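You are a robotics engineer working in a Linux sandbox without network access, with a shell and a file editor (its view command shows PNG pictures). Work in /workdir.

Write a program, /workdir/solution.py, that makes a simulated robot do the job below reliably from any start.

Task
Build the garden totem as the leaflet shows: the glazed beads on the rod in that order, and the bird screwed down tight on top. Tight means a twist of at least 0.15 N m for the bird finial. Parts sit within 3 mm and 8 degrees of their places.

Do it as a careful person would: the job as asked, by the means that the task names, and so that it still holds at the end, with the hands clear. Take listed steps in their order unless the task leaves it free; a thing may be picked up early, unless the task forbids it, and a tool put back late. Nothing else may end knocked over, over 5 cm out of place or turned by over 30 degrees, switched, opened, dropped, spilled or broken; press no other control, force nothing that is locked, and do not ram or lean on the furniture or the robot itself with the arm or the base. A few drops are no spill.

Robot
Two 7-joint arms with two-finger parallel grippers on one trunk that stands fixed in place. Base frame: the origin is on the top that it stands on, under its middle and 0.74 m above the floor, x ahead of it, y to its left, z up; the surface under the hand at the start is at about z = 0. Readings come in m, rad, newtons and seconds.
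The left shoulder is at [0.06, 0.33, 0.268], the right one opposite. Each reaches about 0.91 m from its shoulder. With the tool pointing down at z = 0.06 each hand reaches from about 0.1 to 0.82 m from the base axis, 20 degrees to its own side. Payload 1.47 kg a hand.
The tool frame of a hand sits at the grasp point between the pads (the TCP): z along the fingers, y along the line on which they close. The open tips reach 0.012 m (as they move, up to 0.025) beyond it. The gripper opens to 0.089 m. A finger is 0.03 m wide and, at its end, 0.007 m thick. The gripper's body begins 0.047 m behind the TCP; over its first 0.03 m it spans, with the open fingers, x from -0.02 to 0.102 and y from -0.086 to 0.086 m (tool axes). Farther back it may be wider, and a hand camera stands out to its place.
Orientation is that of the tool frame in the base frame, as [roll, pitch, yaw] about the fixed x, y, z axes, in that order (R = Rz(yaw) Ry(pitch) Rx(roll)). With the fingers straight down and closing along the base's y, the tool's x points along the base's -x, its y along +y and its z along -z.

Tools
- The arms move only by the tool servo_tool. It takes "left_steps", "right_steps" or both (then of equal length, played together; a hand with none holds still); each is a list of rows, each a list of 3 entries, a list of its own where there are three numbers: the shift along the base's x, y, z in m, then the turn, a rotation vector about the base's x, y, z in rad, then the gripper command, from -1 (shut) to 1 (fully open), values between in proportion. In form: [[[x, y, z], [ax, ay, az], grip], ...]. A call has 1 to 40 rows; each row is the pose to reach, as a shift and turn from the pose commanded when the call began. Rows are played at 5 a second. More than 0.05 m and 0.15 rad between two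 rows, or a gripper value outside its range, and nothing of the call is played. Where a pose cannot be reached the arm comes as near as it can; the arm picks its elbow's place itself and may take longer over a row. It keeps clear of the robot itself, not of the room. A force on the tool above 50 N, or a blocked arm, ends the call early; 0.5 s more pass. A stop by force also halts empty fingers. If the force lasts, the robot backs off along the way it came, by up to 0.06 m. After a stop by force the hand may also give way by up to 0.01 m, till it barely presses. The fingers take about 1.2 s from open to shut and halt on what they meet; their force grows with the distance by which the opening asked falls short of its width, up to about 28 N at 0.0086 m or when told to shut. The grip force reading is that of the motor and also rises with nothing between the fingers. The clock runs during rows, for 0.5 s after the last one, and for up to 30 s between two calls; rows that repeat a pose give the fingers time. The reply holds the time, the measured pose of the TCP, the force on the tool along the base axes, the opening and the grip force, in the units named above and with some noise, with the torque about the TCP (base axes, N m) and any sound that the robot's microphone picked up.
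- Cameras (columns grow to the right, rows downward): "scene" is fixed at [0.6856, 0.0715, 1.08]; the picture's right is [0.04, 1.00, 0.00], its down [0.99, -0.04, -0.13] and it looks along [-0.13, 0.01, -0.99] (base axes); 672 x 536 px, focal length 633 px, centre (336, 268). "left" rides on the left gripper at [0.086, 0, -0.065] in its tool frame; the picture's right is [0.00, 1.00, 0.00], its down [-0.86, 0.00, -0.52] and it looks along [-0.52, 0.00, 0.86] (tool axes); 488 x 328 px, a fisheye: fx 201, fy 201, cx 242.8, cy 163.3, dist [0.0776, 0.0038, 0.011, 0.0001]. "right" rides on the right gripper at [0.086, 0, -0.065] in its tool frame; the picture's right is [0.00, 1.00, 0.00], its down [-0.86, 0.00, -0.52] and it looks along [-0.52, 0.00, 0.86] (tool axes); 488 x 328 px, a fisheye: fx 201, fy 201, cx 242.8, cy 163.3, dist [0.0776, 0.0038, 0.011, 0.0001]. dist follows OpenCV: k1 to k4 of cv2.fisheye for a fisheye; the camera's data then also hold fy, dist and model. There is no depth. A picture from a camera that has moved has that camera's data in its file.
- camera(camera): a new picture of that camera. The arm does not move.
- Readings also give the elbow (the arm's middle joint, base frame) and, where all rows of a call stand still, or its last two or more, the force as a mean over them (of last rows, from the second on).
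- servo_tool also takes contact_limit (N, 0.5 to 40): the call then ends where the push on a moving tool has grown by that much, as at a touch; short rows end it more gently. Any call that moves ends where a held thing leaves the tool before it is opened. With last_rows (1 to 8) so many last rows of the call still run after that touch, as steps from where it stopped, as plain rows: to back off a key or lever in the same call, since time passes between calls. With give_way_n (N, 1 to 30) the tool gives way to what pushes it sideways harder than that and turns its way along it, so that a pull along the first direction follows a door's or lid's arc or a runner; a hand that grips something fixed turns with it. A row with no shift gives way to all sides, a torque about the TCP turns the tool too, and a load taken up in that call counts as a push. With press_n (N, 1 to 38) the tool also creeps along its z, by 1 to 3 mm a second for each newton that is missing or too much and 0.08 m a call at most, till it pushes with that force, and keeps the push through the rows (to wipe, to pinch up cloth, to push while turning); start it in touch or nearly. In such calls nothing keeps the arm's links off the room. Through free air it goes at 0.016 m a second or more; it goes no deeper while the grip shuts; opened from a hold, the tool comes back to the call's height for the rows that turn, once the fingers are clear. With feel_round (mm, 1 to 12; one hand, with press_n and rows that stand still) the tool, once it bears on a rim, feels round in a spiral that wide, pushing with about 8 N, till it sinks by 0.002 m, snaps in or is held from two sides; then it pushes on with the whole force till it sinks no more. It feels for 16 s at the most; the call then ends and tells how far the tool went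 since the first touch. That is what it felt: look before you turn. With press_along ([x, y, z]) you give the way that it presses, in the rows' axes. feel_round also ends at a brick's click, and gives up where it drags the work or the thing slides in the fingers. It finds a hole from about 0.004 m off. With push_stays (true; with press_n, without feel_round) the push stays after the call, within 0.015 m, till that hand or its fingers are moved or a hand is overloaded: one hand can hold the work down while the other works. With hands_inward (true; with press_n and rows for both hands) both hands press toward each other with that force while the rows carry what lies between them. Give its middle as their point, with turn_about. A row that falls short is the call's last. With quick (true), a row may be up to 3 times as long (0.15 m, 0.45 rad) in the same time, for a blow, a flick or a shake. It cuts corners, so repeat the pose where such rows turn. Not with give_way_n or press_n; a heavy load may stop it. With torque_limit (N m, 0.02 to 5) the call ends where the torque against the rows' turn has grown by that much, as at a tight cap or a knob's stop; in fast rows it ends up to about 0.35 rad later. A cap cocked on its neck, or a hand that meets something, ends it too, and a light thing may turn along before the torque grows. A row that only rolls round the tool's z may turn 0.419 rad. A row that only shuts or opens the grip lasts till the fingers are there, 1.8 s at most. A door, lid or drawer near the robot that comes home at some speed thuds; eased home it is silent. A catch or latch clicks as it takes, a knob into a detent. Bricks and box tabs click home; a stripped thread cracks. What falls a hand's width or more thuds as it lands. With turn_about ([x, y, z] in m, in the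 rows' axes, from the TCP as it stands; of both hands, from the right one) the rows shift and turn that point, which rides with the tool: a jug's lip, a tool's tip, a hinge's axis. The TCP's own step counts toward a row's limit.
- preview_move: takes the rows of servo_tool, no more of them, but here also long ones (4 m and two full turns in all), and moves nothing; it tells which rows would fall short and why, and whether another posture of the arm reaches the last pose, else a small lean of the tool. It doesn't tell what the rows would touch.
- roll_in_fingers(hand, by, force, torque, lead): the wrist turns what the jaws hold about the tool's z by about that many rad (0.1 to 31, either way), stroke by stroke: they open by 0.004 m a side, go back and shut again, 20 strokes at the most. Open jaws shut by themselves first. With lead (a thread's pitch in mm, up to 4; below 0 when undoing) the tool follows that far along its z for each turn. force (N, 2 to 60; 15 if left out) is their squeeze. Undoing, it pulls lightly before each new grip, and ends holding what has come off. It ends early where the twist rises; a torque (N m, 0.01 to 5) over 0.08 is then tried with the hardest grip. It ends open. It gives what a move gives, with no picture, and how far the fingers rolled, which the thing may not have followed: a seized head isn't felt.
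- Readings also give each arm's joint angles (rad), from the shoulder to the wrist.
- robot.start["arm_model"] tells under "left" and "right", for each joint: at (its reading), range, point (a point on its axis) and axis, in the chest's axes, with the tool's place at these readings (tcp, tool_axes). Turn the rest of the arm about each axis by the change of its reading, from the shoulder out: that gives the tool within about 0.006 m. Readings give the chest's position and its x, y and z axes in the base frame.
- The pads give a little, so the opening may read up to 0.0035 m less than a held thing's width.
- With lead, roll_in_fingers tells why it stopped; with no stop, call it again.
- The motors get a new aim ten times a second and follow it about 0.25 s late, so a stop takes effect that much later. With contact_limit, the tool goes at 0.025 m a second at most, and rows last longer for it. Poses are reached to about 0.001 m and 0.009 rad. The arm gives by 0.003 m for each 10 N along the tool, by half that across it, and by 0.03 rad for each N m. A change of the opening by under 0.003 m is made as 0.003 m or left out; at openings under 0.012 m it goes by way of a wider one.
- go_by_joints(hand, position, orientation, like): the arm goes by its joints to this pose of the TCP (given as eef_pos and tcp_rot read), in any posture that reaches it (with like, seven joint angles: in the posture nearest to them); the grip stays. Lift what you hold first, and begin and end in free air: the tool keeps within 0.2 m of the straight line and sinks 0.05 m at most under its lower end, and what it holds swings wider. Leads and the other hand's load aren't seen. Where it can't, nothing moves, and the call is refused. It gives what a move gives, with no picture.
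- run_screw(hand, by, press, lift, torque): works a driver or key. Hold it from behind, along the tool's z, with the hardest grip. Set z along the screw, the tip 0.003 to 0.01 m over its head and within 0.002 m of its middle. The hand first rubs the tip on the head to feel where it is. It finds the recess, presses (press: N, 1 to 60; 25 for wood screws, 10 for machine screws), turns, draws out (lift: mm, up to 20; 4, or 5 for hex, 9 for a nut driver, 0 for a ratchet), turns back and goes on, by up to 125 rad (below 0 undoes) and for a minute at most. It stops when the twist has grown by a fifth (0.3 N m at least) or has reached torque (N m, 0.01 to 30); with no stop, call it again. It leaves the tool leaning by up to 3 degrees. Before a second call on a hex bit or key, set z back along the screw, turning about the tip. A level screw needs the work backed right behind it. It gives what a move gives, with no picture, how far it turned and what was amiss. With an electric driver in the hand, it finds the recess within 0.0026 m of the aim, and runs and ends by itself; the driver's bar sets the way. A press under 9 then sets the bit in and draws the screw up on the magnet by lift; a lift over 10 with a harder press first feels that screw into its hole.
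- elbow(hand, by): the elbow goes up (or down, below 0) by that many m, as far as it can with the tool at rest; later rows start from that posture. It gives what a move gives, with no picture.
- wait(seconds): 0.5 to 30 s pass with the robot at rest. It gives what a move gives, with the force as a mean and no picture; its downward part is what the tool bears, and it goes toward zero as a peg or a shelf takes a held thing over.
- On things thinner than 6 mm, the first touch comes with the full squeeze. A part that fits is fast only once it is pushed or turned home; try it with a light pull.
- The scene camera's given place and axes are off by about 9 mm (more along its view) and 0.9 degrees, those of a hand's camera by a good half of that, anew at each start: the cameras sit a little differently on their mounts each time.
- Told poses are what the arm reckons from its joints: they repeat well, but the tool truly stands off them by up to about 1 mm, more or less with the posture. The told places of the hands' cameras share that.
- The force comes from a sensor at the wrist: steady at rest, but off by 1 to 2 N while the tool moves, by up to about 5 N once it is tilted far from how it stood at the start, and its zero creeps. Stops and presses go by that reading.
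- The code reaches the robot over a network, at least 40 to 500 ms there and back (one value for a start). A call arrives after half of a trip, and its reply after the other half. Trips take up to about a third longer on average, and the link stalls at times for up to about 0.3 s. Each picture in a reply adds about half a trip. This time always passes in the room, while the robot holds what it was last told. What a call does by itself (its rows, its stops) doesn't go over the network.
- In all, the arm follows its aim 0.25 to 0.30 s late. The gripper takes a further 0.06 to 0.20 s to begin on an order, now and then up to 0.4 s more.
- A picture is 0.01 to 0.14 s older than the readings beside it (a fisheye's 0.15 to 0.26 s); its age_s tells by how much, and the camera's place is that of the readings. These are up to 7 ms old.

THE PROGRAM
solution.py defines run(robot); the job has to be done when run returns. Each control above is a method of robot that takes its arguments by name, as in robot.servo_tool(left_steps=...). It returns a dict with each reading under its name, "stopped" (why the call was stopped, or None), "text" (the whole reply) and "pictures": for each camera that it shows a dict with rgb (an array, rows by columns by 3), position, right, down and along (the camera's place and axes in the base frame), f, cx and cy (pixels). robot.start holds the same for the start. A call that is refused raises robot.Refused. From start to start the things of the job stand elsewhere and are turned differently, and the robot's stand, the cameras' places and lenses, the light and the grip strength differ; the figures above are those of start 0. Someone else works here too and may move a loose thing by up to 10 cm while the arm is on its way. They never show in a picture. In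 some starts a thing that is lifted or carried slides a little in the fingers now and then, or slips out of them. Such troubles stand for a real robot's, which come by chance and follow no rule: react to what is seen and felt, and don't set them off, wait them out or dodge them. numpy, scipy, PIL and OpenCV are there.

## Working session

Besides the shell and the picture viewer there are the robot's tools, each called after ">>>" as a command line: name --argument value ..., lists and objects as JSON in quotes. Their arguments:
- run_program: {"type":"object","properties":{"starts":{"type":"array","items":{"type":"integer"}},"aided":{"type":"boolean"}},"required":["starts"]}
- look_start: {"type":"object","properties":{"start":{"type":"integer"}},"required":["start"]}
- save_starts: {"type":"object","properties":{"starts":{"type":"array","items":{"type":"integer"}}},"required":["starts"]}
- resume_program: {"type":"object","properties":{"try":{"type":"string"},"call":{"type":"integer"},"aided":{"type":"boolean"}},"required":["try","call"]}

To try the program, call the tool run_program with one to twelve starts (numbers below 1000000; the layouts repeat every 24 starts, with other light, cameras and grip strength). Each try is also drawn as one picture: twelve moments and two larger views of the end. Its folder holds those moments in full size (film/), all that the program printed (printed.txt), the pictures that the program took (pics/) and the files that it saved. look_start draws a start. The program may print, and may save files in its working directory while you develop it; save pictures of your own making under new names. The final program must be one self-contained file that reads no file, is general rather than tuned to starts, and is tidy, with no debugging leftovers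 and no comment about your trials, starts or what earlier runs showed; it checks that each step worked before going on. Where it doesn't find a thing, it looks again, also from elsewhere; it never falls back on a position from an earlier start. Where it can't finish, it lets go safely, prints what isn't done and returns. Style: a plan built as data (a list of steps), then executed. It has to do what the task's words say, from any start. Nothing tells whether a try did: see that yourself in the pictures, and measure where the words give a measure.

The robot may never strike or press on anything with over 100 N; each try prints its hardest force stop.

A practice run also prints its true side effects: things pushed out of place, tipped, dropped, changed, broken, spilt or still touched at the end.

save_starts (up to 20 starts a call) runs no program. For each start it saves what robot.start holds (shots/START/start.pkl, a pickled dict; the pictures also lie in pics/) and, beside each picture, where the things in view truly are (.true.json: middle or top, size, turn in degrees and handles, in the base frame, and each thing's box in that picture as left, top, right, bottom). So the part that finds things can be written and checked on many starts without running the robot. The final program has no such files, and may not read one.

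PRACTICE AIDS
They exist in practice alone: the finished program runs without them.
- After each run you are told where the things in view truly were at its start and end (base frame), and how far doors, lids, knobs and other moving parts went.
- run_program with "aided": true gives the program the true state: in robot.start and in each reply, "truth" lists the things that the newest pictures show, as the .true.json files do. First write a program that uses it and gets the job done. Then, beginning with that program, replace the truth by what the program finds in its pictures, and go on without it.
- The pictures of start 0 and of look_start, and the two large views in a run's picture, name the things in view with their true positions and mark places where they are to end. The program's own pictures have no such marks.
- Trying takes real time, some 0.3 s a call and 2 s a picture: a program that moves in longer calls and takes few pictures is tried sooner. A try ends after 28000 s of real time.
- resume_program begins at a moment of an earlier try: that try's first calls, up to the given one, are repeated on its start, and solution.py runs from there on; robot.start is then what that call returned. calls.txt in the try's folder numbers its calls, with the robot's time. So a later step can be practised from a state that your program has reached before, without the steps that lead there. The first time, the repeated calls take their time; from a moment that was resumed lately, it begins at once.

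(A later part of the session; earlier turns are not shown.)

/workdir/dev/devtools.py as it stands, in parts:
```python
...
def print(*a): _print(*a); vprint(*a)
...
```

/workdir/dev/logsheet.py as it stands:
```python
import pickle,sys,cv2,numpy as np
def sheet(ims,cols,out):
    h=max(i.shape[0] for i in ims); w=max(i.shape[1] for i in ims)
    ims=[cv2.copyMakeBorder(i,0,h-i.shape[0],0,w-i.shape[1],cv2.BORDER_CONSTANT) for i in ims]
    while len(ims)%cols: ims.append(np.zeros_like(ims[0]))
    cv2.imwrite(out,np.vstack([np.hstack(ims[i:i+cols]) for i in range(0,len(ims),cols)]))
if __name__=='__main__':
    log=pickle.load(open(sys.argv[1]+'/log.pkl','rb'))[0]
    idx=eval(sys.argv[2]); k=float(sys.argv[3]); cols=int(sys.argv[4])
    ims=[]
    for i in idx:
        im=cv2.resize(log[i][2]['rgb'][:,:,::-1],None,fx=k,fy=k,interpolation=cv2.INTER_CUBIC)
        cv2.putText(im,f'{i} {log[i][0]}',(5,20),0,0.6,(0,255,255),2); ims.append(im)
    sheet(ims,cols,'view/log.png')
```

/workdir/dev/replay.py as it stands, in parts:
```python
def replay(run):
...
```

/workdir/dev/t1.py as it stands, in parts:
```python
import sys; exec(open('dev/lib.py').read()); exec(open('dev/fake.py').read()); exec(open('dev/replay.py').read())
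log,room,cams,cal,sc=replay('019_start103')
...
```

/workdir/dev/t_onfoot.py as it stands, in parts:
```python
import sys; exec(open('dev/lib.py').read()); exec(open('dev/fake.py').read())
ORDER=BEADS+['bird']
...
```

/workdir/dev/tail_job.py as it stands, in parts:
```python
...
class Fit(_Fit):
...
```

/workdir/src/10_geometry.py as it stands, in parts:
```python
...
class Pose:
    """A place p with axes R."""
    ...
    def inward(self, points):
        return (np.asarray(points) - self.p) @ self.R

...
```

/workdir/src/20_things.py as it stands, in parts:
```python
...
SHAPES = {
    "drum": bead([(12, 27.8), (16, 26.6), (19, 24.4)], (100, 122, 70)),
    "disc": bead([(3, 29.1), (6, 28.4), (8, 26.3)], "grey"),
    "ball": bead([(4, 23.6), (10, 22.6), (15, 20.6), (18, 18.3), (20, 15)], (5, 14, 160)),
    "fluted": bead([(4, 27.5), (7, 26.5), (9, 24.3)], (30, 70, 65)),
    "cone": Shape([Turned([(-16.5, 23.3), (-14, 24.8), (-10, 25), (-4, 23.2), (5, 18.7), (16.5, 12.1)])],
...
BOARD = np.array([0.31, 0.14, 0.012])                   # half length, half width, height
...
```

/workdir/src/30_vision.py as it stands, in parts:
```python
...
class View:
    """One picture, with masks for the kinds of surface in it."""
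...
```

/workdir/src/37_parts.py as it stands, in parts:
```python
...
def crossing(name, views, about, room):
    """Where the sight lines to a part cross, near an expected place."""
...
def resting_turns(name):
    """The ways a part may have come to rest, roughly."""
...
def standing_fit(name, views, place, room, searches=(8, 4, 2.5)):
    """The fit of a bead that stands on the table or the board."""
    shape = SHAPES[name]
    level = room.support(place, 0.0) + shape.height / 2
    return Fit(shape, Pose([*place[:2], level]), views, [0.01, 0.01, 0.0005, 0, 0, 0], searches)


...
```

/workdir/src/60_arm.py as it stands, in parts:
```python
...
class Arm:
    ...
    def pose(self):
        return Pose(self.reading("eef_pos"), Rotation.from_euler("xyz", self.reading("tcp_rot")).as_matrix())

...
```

>>> run_program --starts '[144,145,147,149,151,152,154,157,158,160,164,167]' --aided true

```text
start 144: the program ran to its end; ended at 841 s after 416 calls; force stops 0; side effects: none; picture: runs/026_start144/film.png
truly, at the start (base frame, m): ribbed drum bead middle [0.613, 0.242, 0.026], turned -73.0 degrees; disc bead middle [0.532, -0.253, 0.02], turned -142.0 degrees; ball bead middle [0.28, -0.08, 0.023], turned -84.0 degrees; fluted bead middle [0.492, 0.288, 0.021], turned 75.0 degrees; cone bead middle [0.61, 0.093, 0.024], turned -113.0 degrees; barrel bead middle [0.404, -0.075, 0.025], turned 92.0 degrees; bird finial middle [0.391, 0.366, 0.015], turned 44.0 degrees; lozenge bead middle [0.385, -0.205, 0.029], turned 90.0 degrees; garden totem leaflet middle [0.165, 0.035, 0.133], turned 91.0 degrees; totem foot middle [0.435, 0.04, 0.12], turned 90.0 degrees
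truly, at the end (base frame, m): ribbed drum bead middle [0.436, 0.04, 0.063], turned 135.0 degrees; disc bead middle [0.435, 0.04, 0.09], turned 172.0 degrees; ball bead middle [0.435, 0.04, 0.118], turned -176.0 degrees; fluted bead middle [0.435, 0.041, 0.147], turned 135.0 degrees; cone bead middle [0.436, 0.041, 0.172], turned -70.0 degrees; barrel bead middle [0.436, 0.04, 0.202], turned 122.0 degrees; bird finial middle [0.435, 0.04, 0.242], turned 99.0 degrees
The totem is built and the bird is tight.
t 840.8 calls 412 pics 55 cpu 30

start 145: the program ran to its end; ended at 854 s after 423 calls; force stops 0; side effects: none; picture: runs/026_start145/film.png
truly, at the start (base frame, m): ribbed drum bead middle [0.413, 0.119, 0.031], turned 1.0 degrees; disc bead middle [0.473, -0.263, 0.02], turned -179.0 degrees; ball bead middle [0.572, -0.274, 0.032], turned 88.0 degrees; fluted bead middle [0.516, 0.31, 0.017], turned -151.0 degrees; cone bead middle [0.517, 0.174, 0.029], turned -89.0 degrees; barrel bead middle [0.501, 0.104, 0.025], turned -41.0 degrees; bird finial middle [0.407, 0.252, 0.026], turned -137.0 degrees; garden totem leaflet middle [0.174, -0.04, 0.133], turned 86.0 degrees; lozenge bead middle [0.385, -0.255, 0.029], turned 90.0 degrees; totem foot middle [0.435, -0.01, 0.12], turned 90.0 degrees; totem ware board middle [0.455, -0.01, 0.006], turned 90.0 degrees
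truly, at the end (base frame, m): ribbed drum bead middle [0.435, -0.01, 0.063], turned -17.0 degrees; disc bead middle [0.436, -0.009, 0.09], turned 165.0 degrees; ball bead middle [0.435, -0.009, 0.118], turned 72.0 degrees; fluted bead middle [0.436, -0.009, 0.147], turned 136.0 degrees; cone bead middle [0.436, -0.009, 0.172], turned -120.0 degrees; barrel bead middle [0.436, -0.009, 0.202], turned -118.0 degrees; bird finial middle [0.436, -0.01, 0.242], turned 84.0 degrees
Trouble in the step 'put the drum bead on the rod': the fingers did not close on the drum as expected
The totem is built and the bird is tight.
t 854.1 calls 422 pics 55 cpu 34

start 147: the program ran to its end; ended at 917 s after 494 calls; force stops 0; side effects: none; picture: runs/026_start147/film.png
truly, at the start (base frame, m): ribbed drum bead middle [0.426, 0.362, 0.026], turned -92.0 degrees; disc bead middle [0.842, 0.341, 0.02], turned 107.0 degrees; ball bead middle [0.62, 0.07, 0.032], turned -81.0 degrees; fluted bead middle [0.574, 0.351, 0.019], turned -117.0 degrees; cone bead middle [0.437, 0.146, 0.029], turned 162.0 degrees; barrel bead middle [0.684, 0.223, 0.025], turned -160.0 degrees; bird finial middle [0.319, 0.201, 0.026], turned -130.0 degrees; garden totem leaflet middle [0.591, -0.125, 0.133], turned -177.0 degrees; totem foot middle [0.56, 0.185, 0.12], turned -180.0 degrees; totem ware board middle [0.56, 0.205, 0.006], turned -180.0 degrees
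truly, at the end (base frame, m): ribbed drum bead middle [0.56, 0.184, 0.063], turned -115.0 degrees; disc bead middle [0.561, 0.186, 0.09], turned 57.0 degrees; ball bead middle [0.561, 0.186, 0.118], turned 83.0 degrees; fluted bead middle [0.562, 0.185, 0.147], turned 80.0 degrees; cone bead middle [0.561, 0.184, 0.172], turned 122.0 degrees; barrel bead middle [0.562, 0.185, 0.202], turned -128.0 degrees; bird finial middle [0.561, 0.185, 0.242], turned 38.0 degrees; garden totem leaflet middle [0.591, -0.125, 0.133], turned -177.0 degrees
Trouble in the step 'put the ball bead on the rod': the ball sticks on the rod
The totem is built and the bird is tight.
t 917.4 calls 494 pics 66 cpu 40

start 149: the program ran to its end; ended at 795 s after 407 calls; force stops 0; side effects: none; picture: runs/026_start149/film.png
truly, at the start (base frame, m): ribbed drum bead middle [0.5, 0.068, 0.031], turned 127.0 degrees; disc bead middle [0.584, -0.282, 0.02], turned 110.0 degrees; ball bead middle [0.499, -0.302, 0.032], turned 2.0 degrees; fluted bead middle [0.473, 0.184, 0.021], turned -21.0 degrees; cone bead middle [0.583, -0.125, 0.029], turned -8.0 degrees; barrel bead middle [0.572, -0.403, 0.025], turned -125.0 degrees; bird finial middle [0.349, 0.073, 0.026], turned 47.0 degrees; lozenge bead middle [0.385, -0.355, 0.029], turned 90.0 degrees; totem foot middle [0.435, -0.11, 0.12], turned 90.0 degrees; totem ware board middle [0.455, -0.11, 0.006], turned 90.0 degrees; garden totem leaflet middle [0.176, -0.009, 0.133], turned 92.0 degrees
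truly, at the end (base frame, m): ribbed drum bead middle [0.436, -0.109, 0.063], turned 52.0 degrees; disc bead middle [0.436, -0.109, 0.09], turned 125.0 degrees; ball bead middle [0.436, -0.11, 0.118], turned -43.0 degrees; fluted bead middle [0.435, -0.11, 0.147], turned -126.0 degrees; cone bead middle [0.436, -0.109, 0.172], turned 22.0 degrees; barrel bead middle [0.436, -0.11, 0.202], turned -37.0 degrees; bird finial middle [0.435, -0.11, 0.242], turned 85.0 degrees
The totem is built and the bird is tight.
t 794.5 calls 406 pics 55 cpu 30

start 151: the program ran to its end; ended at 917 s after 485 calls; force stops 0; side effects: none; picture: runs/026_start151/film.png
truly, at the start (base frame, m): ribbed drum bead middle [0.613, 0.267, 0.026], turned -57.0 degrees; disc bead middle [0.585, -0.085, 0.02], turned -114.0 degrees; ball bead middle [0.331, -0.029, 0.032], turned 102.0 degrees; fluted bead middle [0.55, 0.061, 0.021], turned 92.0 degrees; cone bead middle [0.58, 0.385, 0.029], turned -87.0 degrees; barrel bead middle [0.524, -0.249, 0.017], turned 166.0 degrees; bird finial middle [0.393, 0.384, 0.026], turned 174.0 degrees; totem foot middle [0.435, 0.09, 0.12], turned 90.0 degrees; garden totem leaflet middle [0.187, 0.012, 0.133], turned 89.0 degrees; totem ware board middle [0.455, 0.09, 0.006], turned 90.0 degrees; lozenge bead middle [0.385, -0.155, 0.029], turned 90.0 degrees
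truly, at the end (base frame, m): ribbed drum bead middle [0.435, 0.089, 0.063], turned -140.0 degrees; disc bead middle [0.435, 0.089, 0.09], turned -125.0 degrees; ball bead middle [0.435, 0.089, 0.118], turned 71.0 degrees; fluted bead middle [0.436, 0.09, 0.147], turned 93.0 degrees; cone bead middle [0.436, 0.089, 0.172], turned -61.0 degrees; barrel bead middle [0.435, 0.089, 0.202], turned 113.0 degrees; bird finial middle [0.435, 0.089, 0.242], turned 28.0 degrees
Trouble in the step 'find the foot and the parts': the right camera's pictures do not agree
Trouble in the step 'screw the bird down tight': the bird is not to be made out in the fingers
The totem is built and the bird is tight.
t 917.0 calls 484 pics 71 cpu 38

start 152: the program ran to its end; ended at 907 s after 409 calls; force stops 0; side effects: none; picture: runs/026_start152/film.png
truly, at the start (base frame, m): ribbed drum bead middle [0.773, -0.218, 0.025], turned -167.0 degrees; disc bead middle [0.324, -0.341, 0.02], turned -168.0 degrees; ball bead middle [0.544, -0.317, 0.032], turned 135.0 degrees; fluted bead middle [0.688, -0.32, 0.021], turned 135.0 degrees; cone bead middle [0.645, -0.14, 0.029], turned -168.0 degrees; barrel bead middle [0.183, -0.309, 0.025], turned 83.0 degrees; bird finial middle [0.761, -0.135, 0.02], turned -32.0 degrees; garden totem leaflet middle [0.459, 0.124, 0.133], turned -2.0 degrees; totem foot middle [0.44, -0.185, 0.12], turned 0.0 degrees; totem ware board middle [0.44, -0.205, 0.006], turned 0.0 degrees; lozenge bead middle [0.195, -0.135, 0.029], turned 0.0 degrees
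truly, at the end (base frame, m): ribbed drum bead middle [0.442, -0.184, 0.063], turned 155.0 degrees; disc bead middle [0.442, -0.184, 0.09], turned -170.0 degrees; ball bead middle [0.441, -0.184, 0.118], turned 105.0 degrees; fluted bead middle [0.44, -0.183, 0.147], turned 151.0 degrees; cone bead middle [0.441, -0.184, 0.172], turned 177.0 degrees; barrel bead middle [0.441, -0.183, 0.202], turned 129.0 degrees; bird finial middle [0.441, -0.184, 0.242], turned 70.0 degrees; garden totem leaflet middle [0.459, 0.124, 0.133], turned -2.0 degrees
The totem is built and the bird is tight.
t 906.8 calls 409 pics 55 cpu 31

start 154: the program ran to its end; ended at 775 s after 409 calls; force stops 0; side effects: none; picture: runs/026_start154/film.png
truly, at the start (base frame, m): ribbed drum bead middle [0.574, 0.129, 0.031], turned 36.0 degrees; disc bead middle [0.465, -0.045, 0.02], turned 164.0 degrees; ball bead middle [0.619, -0.031, 0.022], turned 175.0 degrees; fluted bead middle [0.47, 0.327, 0.021], turned -142.0 degrees; cone bead middle [0.4, 0.25, 0.029], turned 90.0 degrees; barrel bead middle [0.575, 0.239, 0.025], turned -131.0 degrees; bird finial middle [0.3, 0.314, 0.016], turned 77.0 degrees; lozenge bead middle [0.385, -0.155, 0.029], turned 90.0 degrees; totem foot middle [0.435, 0.09, 0.12], turned 90.0 degrees; totem ware board middle [0.455, 0.09, 0.006], turned 90.0 degrees; garden totem leaflet middle [0.169, 0.025, 0.133], turned 92.0 degrees
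truly, at the end (base frame, m): ribbed drum bead middle [0.437, 0.09, 0.063], turned 21.0 degrees; disc bead middle [0.436, 0.089, 0.09], turned 147.0 degrees; ball bead middle [0.436, 0.089, 0.118], turned -171.0 degrees; fluted bead middle [0.437, 0.089, 0.147], turned 142.0 degrees; cone bead middle [0.435, 0.089, 0.172], turned 118.0 degrees; barrel bead middle [0.436, 0.088, 0.202], turned -177.0 degrees; bird finial middle [0.436, 0.089, 0.242], turned 21.0 degrees
Trouble in the step 'put the disc bead on the rod': the fingers did not close on the disc as expected
The totem is built and the bird is tight.
t 774.9 calls 408 pics 55 cpu 32

start 157: the program ran to its end; ended at 941 s after 446 calls; force stops 0; side effects: none; picture: runs/026_start157/film.png
truly, at the start (base frame, m): ribbed drum bead middle [0.113, 0.133, 0.019], turned -38.0 degrees; disc bead middle [0.78, 0.327, 0.017], turned -56.0 degrees; ball bead middle [0.618, 0.295, 0.032], turned -165.0 degrees; fluted bead middle [0.525, 0.341, 0.021], turned -141.0 degrees; cone bead middle [0.229, 0.15, 0.029], turned 73.0 degrees; barrel bead middle [0.5, 0.037, 0.017], turned 169.0 degrees; bird finial middle [0.397, 0.356, 0.021], turned -40.0 degrees; garden totem leaflet middle [0.448, -0.123, 0.133], turned 175.0 degrees; totem foot middle [0.46, 0.185, 0.12], turned -180.0 degrees; totem ware board middle [0.46, 0.205, 0.006], turned -180.0 degrees
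truly, at the end (base frame, m): ribbed drum bead middle [0.462, 0.184, 0.063], turned -98.0 degrees; disc bead middle [0.462, 0.183, 0.09], turned 4.0 degrees; ball bead middle [0.461, 0.184, 0.118], turned -151.0 degrees; fluted bead middle [0.462, 0.184, 0.147], turned 144.0 degrees; cone bead middle [0.462, 0.184, 0.172], turned -124.0 degrees; barrel bead middle [0.462, 0.185, 0.202], turned -52.0 degrees; bird finial middle [0.461, 0.184, 0.242], turned 42.0 degrees; garden totem leaflet middle [0.448, -0.123, 0.133], turned 175.0 degrees
The totem is built and the bird is tight.
t 941.1 calls 446 pics 62 cpu 35

start 158: the program ran to its end; ended at 925 s after 492 calls; force stops 0; side effects: none; picture: runs/026_start158/film.png
truly, at the start (base frame, m): ribbed drum bead middle [0.647, -0.091, 0.031], turned 69.0 degrees; disc bead middle [0.17, -0.274, 0.02], turned 173.0 degrees; ball bead middle [0.448, -0.322, 0.032], turned -158.0 degrees; fluted bead middle [0.701, -0.355, 0.017], turned 78.0 degrees; cone bead middle [0.539, -0.363, 0.023], turned 156.0 degrees; barrel bead middle [0.372, -0.327, 0.025], turned -132.0 degrees; bird finial middle [0.767, -0.118, 0.017], turned -75.0 degrees; garden totem leaflet middle [0.433, 0.126, 0.133], turned -6.0 degrees; totem foot middle [0.44, -0.185, 0.12], turned 0.0 degrees; totem ware board middle [0.44, -0.205, 0.006], turned 0.0 degrees; lozenge bead middle [0.195, -0.135, 0.029], turned 0.0 degrees
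truly, at the end (base frame, m): ribbed drum bead middle [0.441, -0.185, 0.063], turned 134.0 degrees; disc bead middle [0.441, -0.186, 0.09], turned -157.0 degrees; ball bead middle [0.441, -0.185, 0.118], turned -26.0 degrees; fluted bead middle [0.441, -0.185, 0.147], turned 103.0 degrees; cone bead middle [0.441, -0.186, 0.172], turned -163.0 degrees; barrel bead middle [0.441, -0.186, 0.202], turned -41.0 degrees; bird finial middle [0.44, -0.185, 0.242], turned -8.0 degrees; garden totem leaflet middle [0.433, 0.126, 0.133], turned -6.0 degrees
Trouble in the step 'put the ball bead on the rod': the ball sticks on the rod
The totem is built and the bird is tight.
t 924.6 calls 492 pics 65 cpu 43

start 160: the program ran to its end; ended at 988 s after 438 calls; force stops 0; side effects: none; picture: runs/026_start160/film.png
truly, at the start (base frame, m): ribbed drum bead middle [0.58, 0.05, 0.031], turned -10.0 degrees; disc bead middle [0.361, -0.162, 0.02], turned -144.0 degrees; ball bead middle [0.502, -0.167, 0.032], turned 91.0 degrees; fluted bead middle [0.593, 0.238, 0.021], turned -173.0 degrees; cone bead middle [0.617, -0.082, 0.022], turned 121.0 degrees; barrel bead middle [0.577, -0.376, 0.013], turned 99.0 degrees; bird finial middle [0.456, 0.161, 0.026], turned -3.0 degrees; lozenge bead middle [0.385, -0.255, 0.029], turned 90.0 degrees; garden totem leaflet middle [0.193, 0.004, 0.133], turned 88.0 degrees; totem foot middle [0.435, -0.01, 0.12], turned 90.0 degrees; totem ware board middle [0.455, -0.01, 0.006], turned 90.0 degrees
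truly, at the end (base frame, m): ribbed drum bead middle [0.435, -0.009, 0.063], turned -25.0 degrees; disc bead middle [0.436, -0.009, 0.09], turned -174.0 degrees; ball bead middle [0.437, -0.009, 0.118], turned -119.0 degrees; fluted bead middle [0.437, -0.009, 0.147], turned 155.0 degrees; cone bead middle [0.436, -0.009, 0.172], turned -136.0 degrees; barrel bead middle [0.437, -0.009, 0.202], turned 23.0 degrees; bird finial middle [0.436, -0.009, 0.242], turned 84.0 degrees
The totem is built and the bird is tight.
t 987.8 calls 435 pics 58 cpu 37

start 164: the program ran to its end; ended at 849 s after 430 calls; force stops 0; side effects: none; picture: runs/026_start164/film.png
truly, at the start (base frame, m): ribbed drum bead middle [0.297, 0.184, 0.031], turned 29.0 degrees; disc bead middle [0.833, 0.293, 0.016], turned -27.0 degrees; ball bead middle [0.675, 0.162, 0.032], turned -95.0 degrees; fluted bead middle [0.268, 0.379, 0.021], turned -66.0 degrees; cone bead middle [0.462, 0.421, 0.022], turned 178.0 degrees; barrel bead middle [0.648, 0.361, 0.025], turned 77.0 degrees; bird finial middle [0.183, 0.13, 0.015], turned 147.0 degrees; garden totem leaflet middle [0.449, -0.058, 0.133], turned -179.0 degrees; totem foot middle [0.51, 0.235, 0.12], turned -180.0 degrees; totem ware board middle [0.51, 0.255, 0.006], turned -180.0 degrees; lozenge bead middle [0.755, 0.185, 0.029], turned -180.0 degrees
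truly, at the end (base frame, m): ribbed drum bead middle [0.511, 0.235, 0.063], turned 138.0 degrees; disc bead middle [0.511, 0.236, 0.09], turned 33.0 degrees; ball bead middle [0.51, 0.236, 0.118], turned -89.0 degrees; fluted bead middle [0.512, 0.235, 0.147], turned -178.0 degrees; cone bead middle [0.511, 0.235, 0.172], turned 141.0 degrees; barrel bead middle [0.511, 0.236, 0.202], turned 125.0 degrees; bird finial middle [0.511, 0.235, 0.242], turned 36.0 degrees; garden totem leaflet middle [0.449, -0.058, 0.133], turned -179.0 degrees
Trouble in the step 'put the drum bead on the rod': the drum has slipped out of the fingers
Trouble in the step 'put the fluted bead on the rod': the left hand was stopped in row 4 (left hand): the force on the tool changed by as much as was asked; the commanded pose now lies on the row's line, as far along as the tool got
The totem is built and the bird is tight.
t 848.7 calls 430 pics 58 cpu 44

start 167: the program ran to its end; ended at 806 s after 423 calls; force stops 0; side effects: none; picture: runs/026_start167/film.png
truly, at the start (base frame, m): ribbed drum bead middle [0.523, 0.234, 0.031], turned 94.0 degrees; disc bead middle [0.534, -0.338, 0.015], turned 17.0 degrees; ball bead middle [0.322, -0.154, 0.032], turned -63.0 degrees; fluted bead middle [0.298, 0.248, 0.016], turned -24.0 degrees; cone bead middle [0.607, -0.014, 0.025], turned 145.0 degrees; barrel bead middle [0.287, -0.05, 0.017], turned -77.0 degrees; bird finial middle [0.624, 0.222, 0.014], turned 65.0 degrees; totem foot middle [0.435, -0.01, 0.12], turned 90.0 degrees; garden totem leaflet middle [0.168, -0.023, 0.133], turned 92.0 degrees; lozenge bead middle [0.385, -0.255, 0.029], turned 90.0 degrees; totem ware board middle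 [0.455, -0.01, 0.006], turned 90.0 degrees
truly, at the end (base frame, m): ribbed drum bead middle [0.437, -0.009, 0.063], turned 123.0 degrees; disc bead middle [0.437, -0.009, 0.09], turned -115.0 degrees; ball bead middle [0.437, -0.009, 0.118], turned -83.0 degrees; fluted bead middle [0.437, -0.009, 0.147], turned 37.0 degrees; cone bead middle [0.436, -0.009, 0.172], turned 85.0 degrees; barrel bead middle [0.437, -0.009, 0.202], turned 113.0 degrees; bird finial middle [0.436, -0.009, 0.242], turned 83.0 degrees
The totem is built and the bird is tight.
t 806.1 calls 422 pics 55 cpu 28
```

```bash
cd /workdir && for s in 147 158; do echo == $s; awk '/>> locate ball/{f=1} f' runs/026_start$s/log.txt | awk '/## locate/{f=1} f' | sed 's/stopped in row \([0-9]*\).*/S\1/; s/ g=[0-9.]*//; s/servo . t=[0-9.]*//' | cut -c1-140 | grep -v "pic \|go_by" | awk 'NR<=48' ; done
```

```text
== 147
## locate ball [0.6209 0.0708 0.0332] err [0.9 0.8 1.2] tilt 11 0
>> take ball t=234 call 135
   [138]  p=[0.6275, 0.0742, 0.1176] F=[0.3, -0.1, 0.4] T=[0.07, 0.07, -0.02] gap=0.0616   
   [139]  p=[0.6275, 0.0742, 0.1176] F=[0.2, -0.1, 0.5] T=[0.07, 0.06, -0.01] gap=0.0616   
## grasp ball left [11.   -1.05] cost 0.9 prefit q 0.86 [0.9 0.8 1.2]
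   [141]  p=[0.6245, 0.0765, 0.0427] F=[0.3, 0.0, 0.6] T=[0.08, 0.05, -0.02] gap=0.0616   
   [142]  p=[0.6245, 0.0766, 0.0429] F=[0.1, 0.1, 0.7] T=[0.06, 0.04, -0.01] gap=0.0467   
## gap ball -0.5 miss [0.1 0.3 0.3]
   [143]  p=[0.6274, 0.0741, 0.1173] F=[0.1, 0.2, -0.1] T=[0.07, 0.03, 0.01] gap=0.0467   
## slid ball take ball call 143 [-0.9  0.5  1.6] tilt -11
>> set_on_rod ball t=251 call 143
## slid ball set_on_rod ball call 144 [-0.6  0.5  1.1] tilt -4
## slid ball set_on_rod ball call 145 [-1.1  1.1  1.4] tilt 11
   [146]  p=[0.5736, 0.2316, 0.2936] F=[-0.5, 0.0, 0.0] T=[0.13, 0.02, 0.06] gap=0.0467   
## foot False left q 0.24 err [1.2 3.  0. ] kept [1.6 1.3 0. ]
>> seek t=255 call 147
## slid ball seek call 148 [-0.7  0.9  1.4] tilt -10
   [149]  p=[0.4981, 0.1229, 0.2872] F=[-0.3, 0.1, -0.6] T=[-0.01, -0.04, -0.02] gap=0.0467   
   [152]  p=[0.6249, 0.2485, 0.2871] F=[-0.8, 0.1, -0.5] T=[-0.01, -0.13, -0.03] gap=0.0467   
   [155]  p=[0.5051, 0.3218, 0.2574] F=[0.0, 0.2, -0.4] T=[-0.01, 0.03, -0.02] gap=0.0467   
## seek q 0.56 [1.9 1.1 0. ]
## slid ball set_on_rod ball call 157 [-1.4 -0.9  1. ] tilt 11
   [158]  p=[0.5559, 0.1806, 0.268] F=[-4.4, 0.1, -1.4] T=[0.0, -0.43, -0.47] gap=0.0467   
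   [159]  p=[0.5615, 0.1747, 0.267] F=[-4.5, 0.0, -1.4] T=[0.01, -0.43, -0.48] gap=0.0467   
   [160]  p=[0.5615, 0.1739, 0.2581] F=[-4.5, -0.2, 0.2] T=[0.0, -0.4, -0.46] gap=0.0467   S13
   [161]  p=[0.5505, 0.1864, 0.263] F=[-4.5, -0.3, -1.3] T=[0.01, -0.42, -0.45] gap=0.0467   
   [162]  p=[0.5507, 0.1863, 0.2594] F=[-4.6, 0.0, 0.2] T=[-0.01, -0.4, -0.45] gap=0.0467   S8
   [163]  p=[0.5551, 0.1802, 0.2621] F=[-4.3, -0.1, -1.2] T=[0.0, -0.39, -0.45] gap=0.0467   
## slid ball set_on_rod ball call 163 [ 1.4 -0.6 -0.2] tilt 11
   [164]  p=[0.5567, 0.1794, 0.2623] F=[-4.5, -0.1, -1.2] T=[-0.01, -0.4, -0.46] gap=0.0467   
   [165]  p=[0.5568, 0.1795, 0.2588] F=[-4.7, -0.2, 0.2] T=[0.01, -0.42, -0.47] gap=0.0467   S8
   [166]  p=[0.5578, 0.1824, 0.2621] F=[-4.6, -0.5, -1.4] T=[0.03, -0.43, -0.43] gap=0.0467   
   [167]  p=[0.5574, 0.1817, 0.259] F=[-4.5, -0.3, 0.2] T=[-0.01, -0.4, -0.44] gap=0.0467   S7
   [168]  p=[0.5541, 0.1786, 0.2627] F=[-4.5, -0.2, -1.1] T=[-0.01, -0.4, -0.46] gap=0.0467   
   [169]  p=[0.5542, 0.1779, 0.2578] F=[-4.9, -0.9, -0.5] T=[-0.01, -0.42, -0.46] gap=0.0467   S9
   [170]  p=[0.5531, 0.1766, 0.2523] F=[-4.8, -1.5, -1.8] T=[-0.02, -0.41, -0.46] gap=0.0467   S10
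## entered ball calls 27 off [-2.8 -3.6]
>> lower ball t=295 call 170
   [171]  p=[0.5532, 0.1763, 0.2419] F=[-4.1, 0.1, 0.6] T=[-0.04, -0.35, -0.39] gap=0.0467   S5
   [172]  p=[0.554, 0.1772, 0.2404] F=[-2.8, 1.5, -0.1] T=[-0.06, -0.43, -0.45] gap=0.0467   S4
## slid ball lower ball call 172 [ 1.  -0.5 -1. ] tilt 6
   [173]  p=[0.5541, 0.1772, 0.2401] F=[-4.3, 0.7, 0.1] T=[-0.02, -0.43, -0.45] gap=0.0467   S3
   [174]  p=[0.5542, 0.1773, 0.2397] F=[-4.3, -0.1, -0.4] T=[0.0, -0.41, -0.41] gap=0.0467   S3
   [175]  p=[0.5542, 0.1773, 0.2396] F=[-4.7, 0.1, 0.1] T=[-0.05, -0.41, -0.43] gap=0.0467   S3
   [176]  p=[0.5543, 0.1774, 0.2392] F=[-4.3, -0.1, -0.5] T=[0.0, -0.43, -0.42] gap=0.0467   S3
   [177]  p=[0.5545, 0.1773, 0.2389] F=[-4.1, 0.0, -0.6] T=[-0.02, -0.38, -0.41] gap=0.0467   S3
   [178]  p=[0.5546, 0.1774, 0.2385] F=[-4.4, -0.5, -1.3] T=[0.01, -0.42, -0.41] gap=0.0467   S3
   [179]  p=[0.5545, 0.1774, 0.2384] F=[-4.1, -0.3, -1.2] T=[-0.05, -0.38, -0.42] gap=0.0467   S3
== 158
## locate ball [ 0.4486 -0.3204  0.0337] err [0.6 1.6 1.7] tilt 10 0
>> take ball t=257 call 148
   [150]  p=[0.4562, -0.3216, 0.1237] F=[0.1, 0.0, 0.3] T=[-0.03, 0.01, 0.0] gap=0.0608   
   [151]  p=[0.4562, -0.3216, 0.1236] F=[0.2, 0.1, 0.4] T=[-0.04, 0.01, 0.01] gap=0.0608   
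## grasp ball right [2.  0.7] cost 0.8 prefit q 0.84 [0.6 1.6 1.7]
   [153]  p=[0.4494, -0.3232, 0.0486] F=[0.0, 0.0, 0.3] T=[-0.02, -0.01, 0.0] gap=0.0608   
   [154]  p=[0.4495, -0.323, 0.0488] F=[0.0, -0.1, 0.7] T=[-0.04, 0.02, 0.01] gap=0.0467   
## gap ball -0.5 miss [-0.5 -0.4  0.1]
   [155]  p=[0.4563, -0.321, 0.1239] F=[0.0, 0.0, -0.6] T=[-0.02, -0.01, 0.0] gap=0.0467   
## slid ball take ball call 155 [ 2.3 -0.3  0.7] tilt -10
>> set_on_rod ball t=273 call 155
## slid ball set_on_rod ball call 156 [ 2.  -0.5  0.4] tilt 10
   [157]  p=[0.4393, -0.2645, 0.2998] F=[0.3, 0.0, -0.3] T=[-0.05, 0.03, 0.02] gap=0.0467   
## foot True right q 0.68 err [-1.2 -0.7  0. ] kept [-0.5  0.2  0. ]
   [159]  p=[0.4396, -0.1896, 0.2746] F=[0.2, 0.0, -0.4] T=[-0.05, 0.01, 0.01] gap=0.0467   
   [160]  p=[0.4316, -0.1892, 0.2724] F=[0.0, 0.1, -0.3] T=[-0.07, 0.0, -0.01] gap=0.0467   
   [161]  p=[0.4318, -0.1897, 0.2641] F=[0.4, -0.2, 0.6] T=[-0.08, -0.01, 0.0] gap=0.0467   S12
   [162]  p=[0.4474, -0.1887, 0.2686] F=[0.2, -0.1, -0.4] T=[-0.04, 0.03, 0.01] gap=0.0467   
   [163]  p=[0.4477, -0.1903, 0.2695] F=[-0.1, -0.1, -0.3] T=[-0.06, -0.01, -0.01] gap=0.0467   
   [164]  p=[0.4475, -0.1904, 0.2653] F=[0.0, 0.3, 1.1] T=[-0.08, 0.03, 0.0] gap=0.0467   S8
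   [165]  p=[0.4396, -0.1895, 0.2678] F=[0.1, 0.2, -0.3] T=[-0.08, 0.02, 0.0] gap=0.0467   
   [166]  p=[0.4394, -0.1903, 0.2625] F=[-0.5, -0.8, -0.2] T=[-0.1, 0.01, -0.01] gap=0.0467   S9
## slid ball set_on_rod ball call 166 [-0.1  0.4 -1. ] tilt 10
   [167]  p=[0.4394, -0.1904, 0.2625] F=[-0.4, -0.4, -0.1] T=[-0.1, 0.0, -0.01] gap=0.0467   S4
   [168]  p=[0.4384, -0.1909, 0.2576] F=[-0.2, -0.3, -0.2] T=[-0.04, -0.02, -0.02] gap=0.0467   
## entered ball calls 13 off [-1.1 -1.2]
>> lower ball t=297 call 168
   [169]  p=[0.4386, -0.1907, 0.2471] F=[-0.1, 0.0, 0.8] T=[-0.06, 0.0, -0.02] gap=0.0467   S6
   [170]  p=[0.4386, -0.1906, 0.2471] F=[-0.1, 0.3, 0.8] T=[-0.06, 0.02, -0.01] gap=0.0467   S3
   [171]  p=[0.4386, -0.1906, 0.247] F=[0.0, 0.3, 0.8] T=[-0.08, 0.02, -0.01] gap=0.0467   S3
   [172]  p=[0.4386, -0.1906, 0.247] F=[-0.1, 0.3, 1.0] T=[-0.09, 0.01, -0.01] gap=0.0467   S3
   [173]  p=[0.4386, -0.1906, 0.247] F=[0.1, 0.2, 0.6] T=[-0.06, 0.02, -0.01] gap=0.0467   S3
   [174]  p=[0.4386, -0.1906, 0.247] F=[0.0, 0.4, 0.9] T=[-0.09, 0.02, -0.01] gap=0.0467   S3
   [175]  p=[0.4386, -0.1906, 0.2468] F=[-0.1, 0.5, 0.7] T=[-0.12, 0.0, -0.02] gap=0.0467   S3
   [176]  p=[0.4387, -0.1906, 0.2467] F=[0.3, 0.3, 0.2] T=[-0.11, 0.04, -0.01] gap=0.0467   S3
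   [177]  p=[0.4387, -0.1905, 0.2466] F=[0.3, 0.1, 0.1] T=[-0.07, 0.04, -0.01] gap=0.0467   S3
   [178]  p=[0.4388, -0.1905, 0.2464] F=[0.3, 0.2, 0.3] T=[-0.1, 0.04, -0.01] gap=0.0467   S3
   [179]  p=[0.4388, -0.1905, 0.2463] F=[0.1, 0.3, 0.2] T=[-0.09, 0.02, -0.03] gap=0.0467   S3
   [180]  p=[0.4388, -0.1905, 0.2461] F=[0.3, 0.1, 0.0] T=[-0.06, 0.05, -0.01] gap=0.0467   S3
   [181]  p=[0.4388, -0.1904, 0.246] F=[-0.1, 0.1, 0.3] T=[-0.06, 0.0, -0.04] gap=0.0464   S3
   [182]  p=[0.439, -0.1904, 0.2456] F=[0.6, 0.1, -0.5] T=[-0.02, 0.01, -0.02] gap=0.0464   S3
   [183]  p=[0.439, -0.1903, 0.2452] F=[0.2, 0.1, -0.4] T=[-0.06, -0.02, -0.02] gap=0.0464   S3
   [184]  p=[0.4388, -0.1902, 0.245] F=[0.0, 0.0, 0.1] T=[-0.08, 0.01, -0.03] gap=0.0464   S3
   [185]  p=[0.4388, -0.19, 0.2446] F=[0.2, 0.3, -0.6] T=[-0.05, -0.02, -0.03] gap=0.0464   S3
   [186]  p=[0.4389, -0.1902, 0.2444] F=[0.2, 0.1, 0.3] T=[-0.07, 0.04, -0.01] gap=0.0464   S3
Trouble in the step 'put the ball bead on the rod': the ball sticks on the rod
   [187]  p=[0.4389, -0.1902, 0.2444] F=[0.2, -0.2, 0.2] T=[-0.05, 0.03, -0.01] gap=0.0464   
   [188]  p=[0.4388, -0.2646, 0.2996] F=[-0.2, 0.1, -0.5] T=[-0.06, -0.02, -0.02] gap=0.0464   
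```

```bash
cd /workdir && cat dev/replay.py; cat > dev/t_stand.py <<'EOF'
import sys; exec(open('dev/lib.py').read()); exec(open('dev/fake.py').read()); exec(open('dev/replay.py').read())
out=[]
for r in sys.argv[2:]:
    try: log,room,cams,cal,sc=replay(r)
    except Exception as e: print(r,'fail',repr(e)); continue
    for i in range(1,len(log)-1):
        tag=log[i][0]
        if tag.startswith('locate') and log[i-1][0]==tag and log[i+1][0]!=tag and tag!='locate bird' and log[i][1]!='scene' and log[i-1][1]!='scene':
            n=tag.split()[1]; t=log[i][4][n]; views=[View(log[j][2],cams[log[j][1]]) for j in(i-1,i)]
            shape, place = SHAPES[n], crossing(n, views, np.array(t['centre']), room)
            spreads = [0.01, 0.01, 0.01, 0.3, 0.3, 0]
            rough = [Fit(shape, Pose(place, R), views, spreads, (9, 5)) for R in resting_turns(n)]
            rough.sort(key=lambda fit: -fit.quality)
            best = max((Fit(shape, fit.pose, views, spreads, (5, 3, 2.5)) for fit in rough[:3]), key=lambda fit: fit.quality)
            st=standing_fit(n, views, best.pose.p, room)
            l=room.board.inward(best.pose.p); k=np.argmax(np.abs(l[:2])-BOARD[:2]); outside=(np.abs(l[:2])-BOARD[:2]).max()
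            tt=np.degrees(best.pose.tilt)
            out.append((r,n,min(t['tilt'],180-t['tilt']),min(tt,180-tt),outside*1e3,st.quality/best.quality,best.quality,(best.pose.p[2]-st.pose.p[2])*1e3))
pickle.dump(out,open(sys.argv[1],'wb'))
EOF
L=($(ls runs | grep "^02[456]")); export OMP_NUM_THREADS=1; time (python3 dev/t_stand.py /tmp/a.pkl ${L[@]:0:15} & python3 dev/t_stand.py /tmp/b.pkl ${L[@]:15}; wait)
```

```text
def replay(run):
    "room and calibrated cameras from a run's logged pictures"
    log,T,calls,S=pickle.load(open(f'/workdir/runs/{run}/log.pkl','rb'))
    S=dict(S,pictures={e[1]:e[2] for e in log[:3]}); room=Room(); r,A=fake_arms(S,room); sc=Scout(r,room,A); sc.find_bench()
    cams={a.name:a.camera for a in A}; cams['scene']=sc.scene; cal=[]
    for a in A:
        vs=[View(e[2],a.camera) for e in log if e[0]=='cal' and e[1]==a.name]; it=iter(vs); sc.look=lambda *k:next(it); sc.calibrate(a); cal+=vs
    del sc.look
    return log,room,cams,cal,sc
026_start151 fail Trouble("the right camera's pictures do not agree")
real	1m13.235s
user	2m18.377s
sys	0m1.880s
```

```bash
cd /workdir && python3 - <<'EOF'
import pickle,numpy as np
D=pickle.load(open('/tmp/a.pkl','rb'))+pickle.load(open('/tmp/b.pkl','rb'))
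print(len(D))
print('truly tilted')
for d in sorted(D,key=lambda d:(d[1],d[2])):
    if d[2]>1: print('%-6s true %2d fit %4.1f out %5.1f ratio %.2f q %.2f dz %.1f'%d[1:])
print('truly standing, ratio<.97')
for d in sorted(D,key=lambda d:(d[1],d[5])):
    if d[2]<=1 and d[5]<.97: print('%-6s true %2d fit %4.1f out %5.1f ratio %.2f q %.2f dz %.1f'%d[1:])
EOF
```

```text
196
truly tilted
ball   true 10 fit 10.7 out  23.5 ratio 0.91 q 0.75 dz 0.5
ball   true 10 fit 12.1 out  28.3 ratio 0.94 q 0.69 dz 0.6
ball   true 83 fit 83.9 out  42.8 ratio 0.79 q 0.82 dz 0.7
ball   true 83 fit 86.6 out  27.0 ratio 0.77 q 0.80 dz 1.2
barrel true 83 fit 81.0 out  30.1 ratio 0.70 q 0.87 dz 0.2
barrel true 83 fit 80.0 out  23.7 ratio 0.52 q 0.78 dz 0.9
barrel true 83 fit 79.9 out  36.2 ratio 0.45 q 0.90 dz 0.5
barrel true 83 fit 85.2 out  24.0 ratio 0.64 q 0.74 dz 0.4
cone   true 16 fit 16.7 out  27.1 ratio 0.55 q 0.84 dz 1.1
cone   true 17 fit 17.1 out  21.0 ratio 0.50 q 0.88 dz -0.3
cone   true 17 fit 17.9 out  13.4 ratio 0.48 q 0.84 dz 1.3
cone   true 17 fit 19.4 out  25.3 ratio 0.50 q 0.80 dz -0.5
cone   true 19 fit 20.8 out  21.4 ratio 0.44 q 0.78 dz 2.3
cone   true 19 fit 21.2 out  24.9 ratio 0.67 q 0.68 dz 3.6
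cone   true 20 fit 22.8 out  20.9 ratio 0.60 q 0.76 dz 1.0
cone   true 21 fit 22.0 out   5.5 ratio 0.44 q 0.74 dz 0.8
cone   true 21 fit 22.9 out  23.1 ratio 0.41 q 0.87 dz 0.1
cone   true 24 fit 27.6 out  15.9 ratio 0.32 q 0.89 dz 1.1
disc   true 16 fit 12.2 out  27.1 ratio 0.65 q 0.60 dz 2.0
disc   true 18 fit 11.5 out   4.4 ratio 0.73 q 0.67 dz 2.6
disc   true 18 fit 21.2 out  19.0 ratio 0.24 q 0.63 dz 3.4
disc   true 19 fit 19.9 out  19.4 ratio 0.35 q 0.80 dz 6.4
disc   true 21 fit 22.5 out  11.1 ratio 0.29 q 0.86 dz 7.9
disc   true 21 fit 21.2 out  21.0 ratio 0.29 q 0.82 dz 5.8
disc   true 22 fit 21.4 out  12.4 ratio 0.44 q 0.77 dz 6.0
disc   true 26 fit 26.4 out   5.1 ratio 0.53 q 0.78 dz 6.0
drum   true 16 fit 16.7 out  29.5 ratio 0.52 q 0.79 dz 1.5
drum   true 18 fit 16.1 out  24.5 ratio 0.60 q 0.80 dz 1.1
drum   true 18 fit 17.4 out  23.7 ratio 0.57 q 0.80 dz 0.9
drum   true 19 fit 18.9 out   6.5 ratio 0.49 q 0.71 dz 1.9
drum   true 19 fit 18.2 out  25.9 ratio 0.45 q 0.86 dz 1.1
drum   true 19 fit 17.4 out  17.1 ratio 0.58 q 0.82 dz 1.0
drum   true 20 fit 18.0 out  18.4 ratio 0.54 q 0.68 dz 1.1
fluted true 18 fit 19.8 out  18.4 ratio 0.42 q 0.67 dz 3.8
fluted true 18 fit 21.4 out  14.5 ratio 0.43 q 0.65 dz 4.3
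fluted true 23 fit 25.0 out  14.4 ratio 0.46 q 0.55 dz 6.0
fluted true 23 fit 28.2 out  -2.7 ratio 0.35 q 0.60 dz -3.2
fluted true 23 fit 28.0 out  17.4 ratio 0.48 q 0.50 dz 5.9
fluted true 29 fit 32.5 out   6.8 ratio 0.36 q 0.66 dz 8.6
truly standing, ratio<.97
ball   true  0 fit  7.0 out -18.3 ratio 0.89 q 0.70 dz 0.2
ball   true  0 fit  9.8 out -90.6 ratio 0.92 q 0.85 dz -0.2
ball   true  0 fit  5.1 out -54.4 ratio 0.93 q 0.75 dz 0.1
ball   true  0 fit  7.0 out -17.5 ratio 0.94 q 0.75 dz 0.0
ball   true  0 fit  6.6 out -37.8 ratio 0.94 q 0.86 dz 0.0
ball   true  0 fit  5.5 out -20.2 ratio 0.94 q 0.78 dz 0.3
ball   true  0 fit  3.5 out -24.7 ratio 0.96 q 0.89 dz 0.1
ball   true  0 fit 10.9 out  -5.7 ratio 0.96 q 0.77 dz -0.0
ball   true  0 fit  7.1 out -47.2 ratio 0.96 q 0.89 dz 0.0
ball   true  0 fit  5.7 out -20.5 ratio 0.97 q 0.76 dz 0.0
ball   true  0 fit  4.6 out -57.9 ratio 0.97 q 0.76 dz -0.1
ball   true  0 fit  4.8 out -22.0 ratio 0.97 q 0.86 dz -0.0
barrel true  0 fit  2.6 out   1.6 ratio 0.24 q 0.87 dz 7.4
barrel true  0 fit 15.7 out -93.6 ratio 0.82 q 0.62 dz 0.8
barrel true  0 fit 17.4 out  41.9 ratio 0.94 q 0.64 dz -0.1
barrel true  0 fit  8.6 out -13.4 ratio 0.94 q 0.74 dz 0.0
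barrel true  0 fit  4.3 out -116.1 ratio 0.97 q 0.88 dz 0.1
cone   true  0 fit  3.4 out -14.3 ratio 0.97 q 0.74 dz -0.3
disc   true  0 fit  1.5 out -43.8 ratio 0.93 q 0.83 dz -0.1
disc   true  0 fit 12.3 out -11.2 ratio 0.94 q 0.56 dz 2.7
disc   true  0 fit  1.1 out -105.0 ratio 0.97 q 0.75 dz 0.1
disc   true  0 fit  1.4 out  -3.6 ratio 0.97 q 0.60 dz -0.0
drum   true  0 fit  2.2 out   4.0 ratio 0.38 q 0.84 dz 3.2
drum   true  0 fit  7.8 out -33.7 ratio 0.90 q 0.56 dz -0.8
drum   true  0 fit  5.4 out -89.2 ratio 0.92 q 0.70 dz 0.5
drum   true  0 fit  5.2 out  68.6 ratio 0.97 q 0.62 dz -0.3
fluted true  0 fit  2.6 out   0.6 ratio 0.23 q 0.63 dz 7.3
fluted true  0 fit  1.7 out   1.6 ratio 0.54 q 0.57 dz 3.0
fluted true  0 fit  2.3 out -14.7 ratio 0.91 q 0.63 dz 0.1
fluted true  0 fit  1.9 out -32.2 ratio 0.95 q 0.60 dz -0.3
fluted true  0 fit  2.8 out   4.5 ratio 0.96 q 0.62 dz 0.6
fluted true  0 fit  1.6 out -23.5 ratio 0.96 q 0.57 dz 0.0
```

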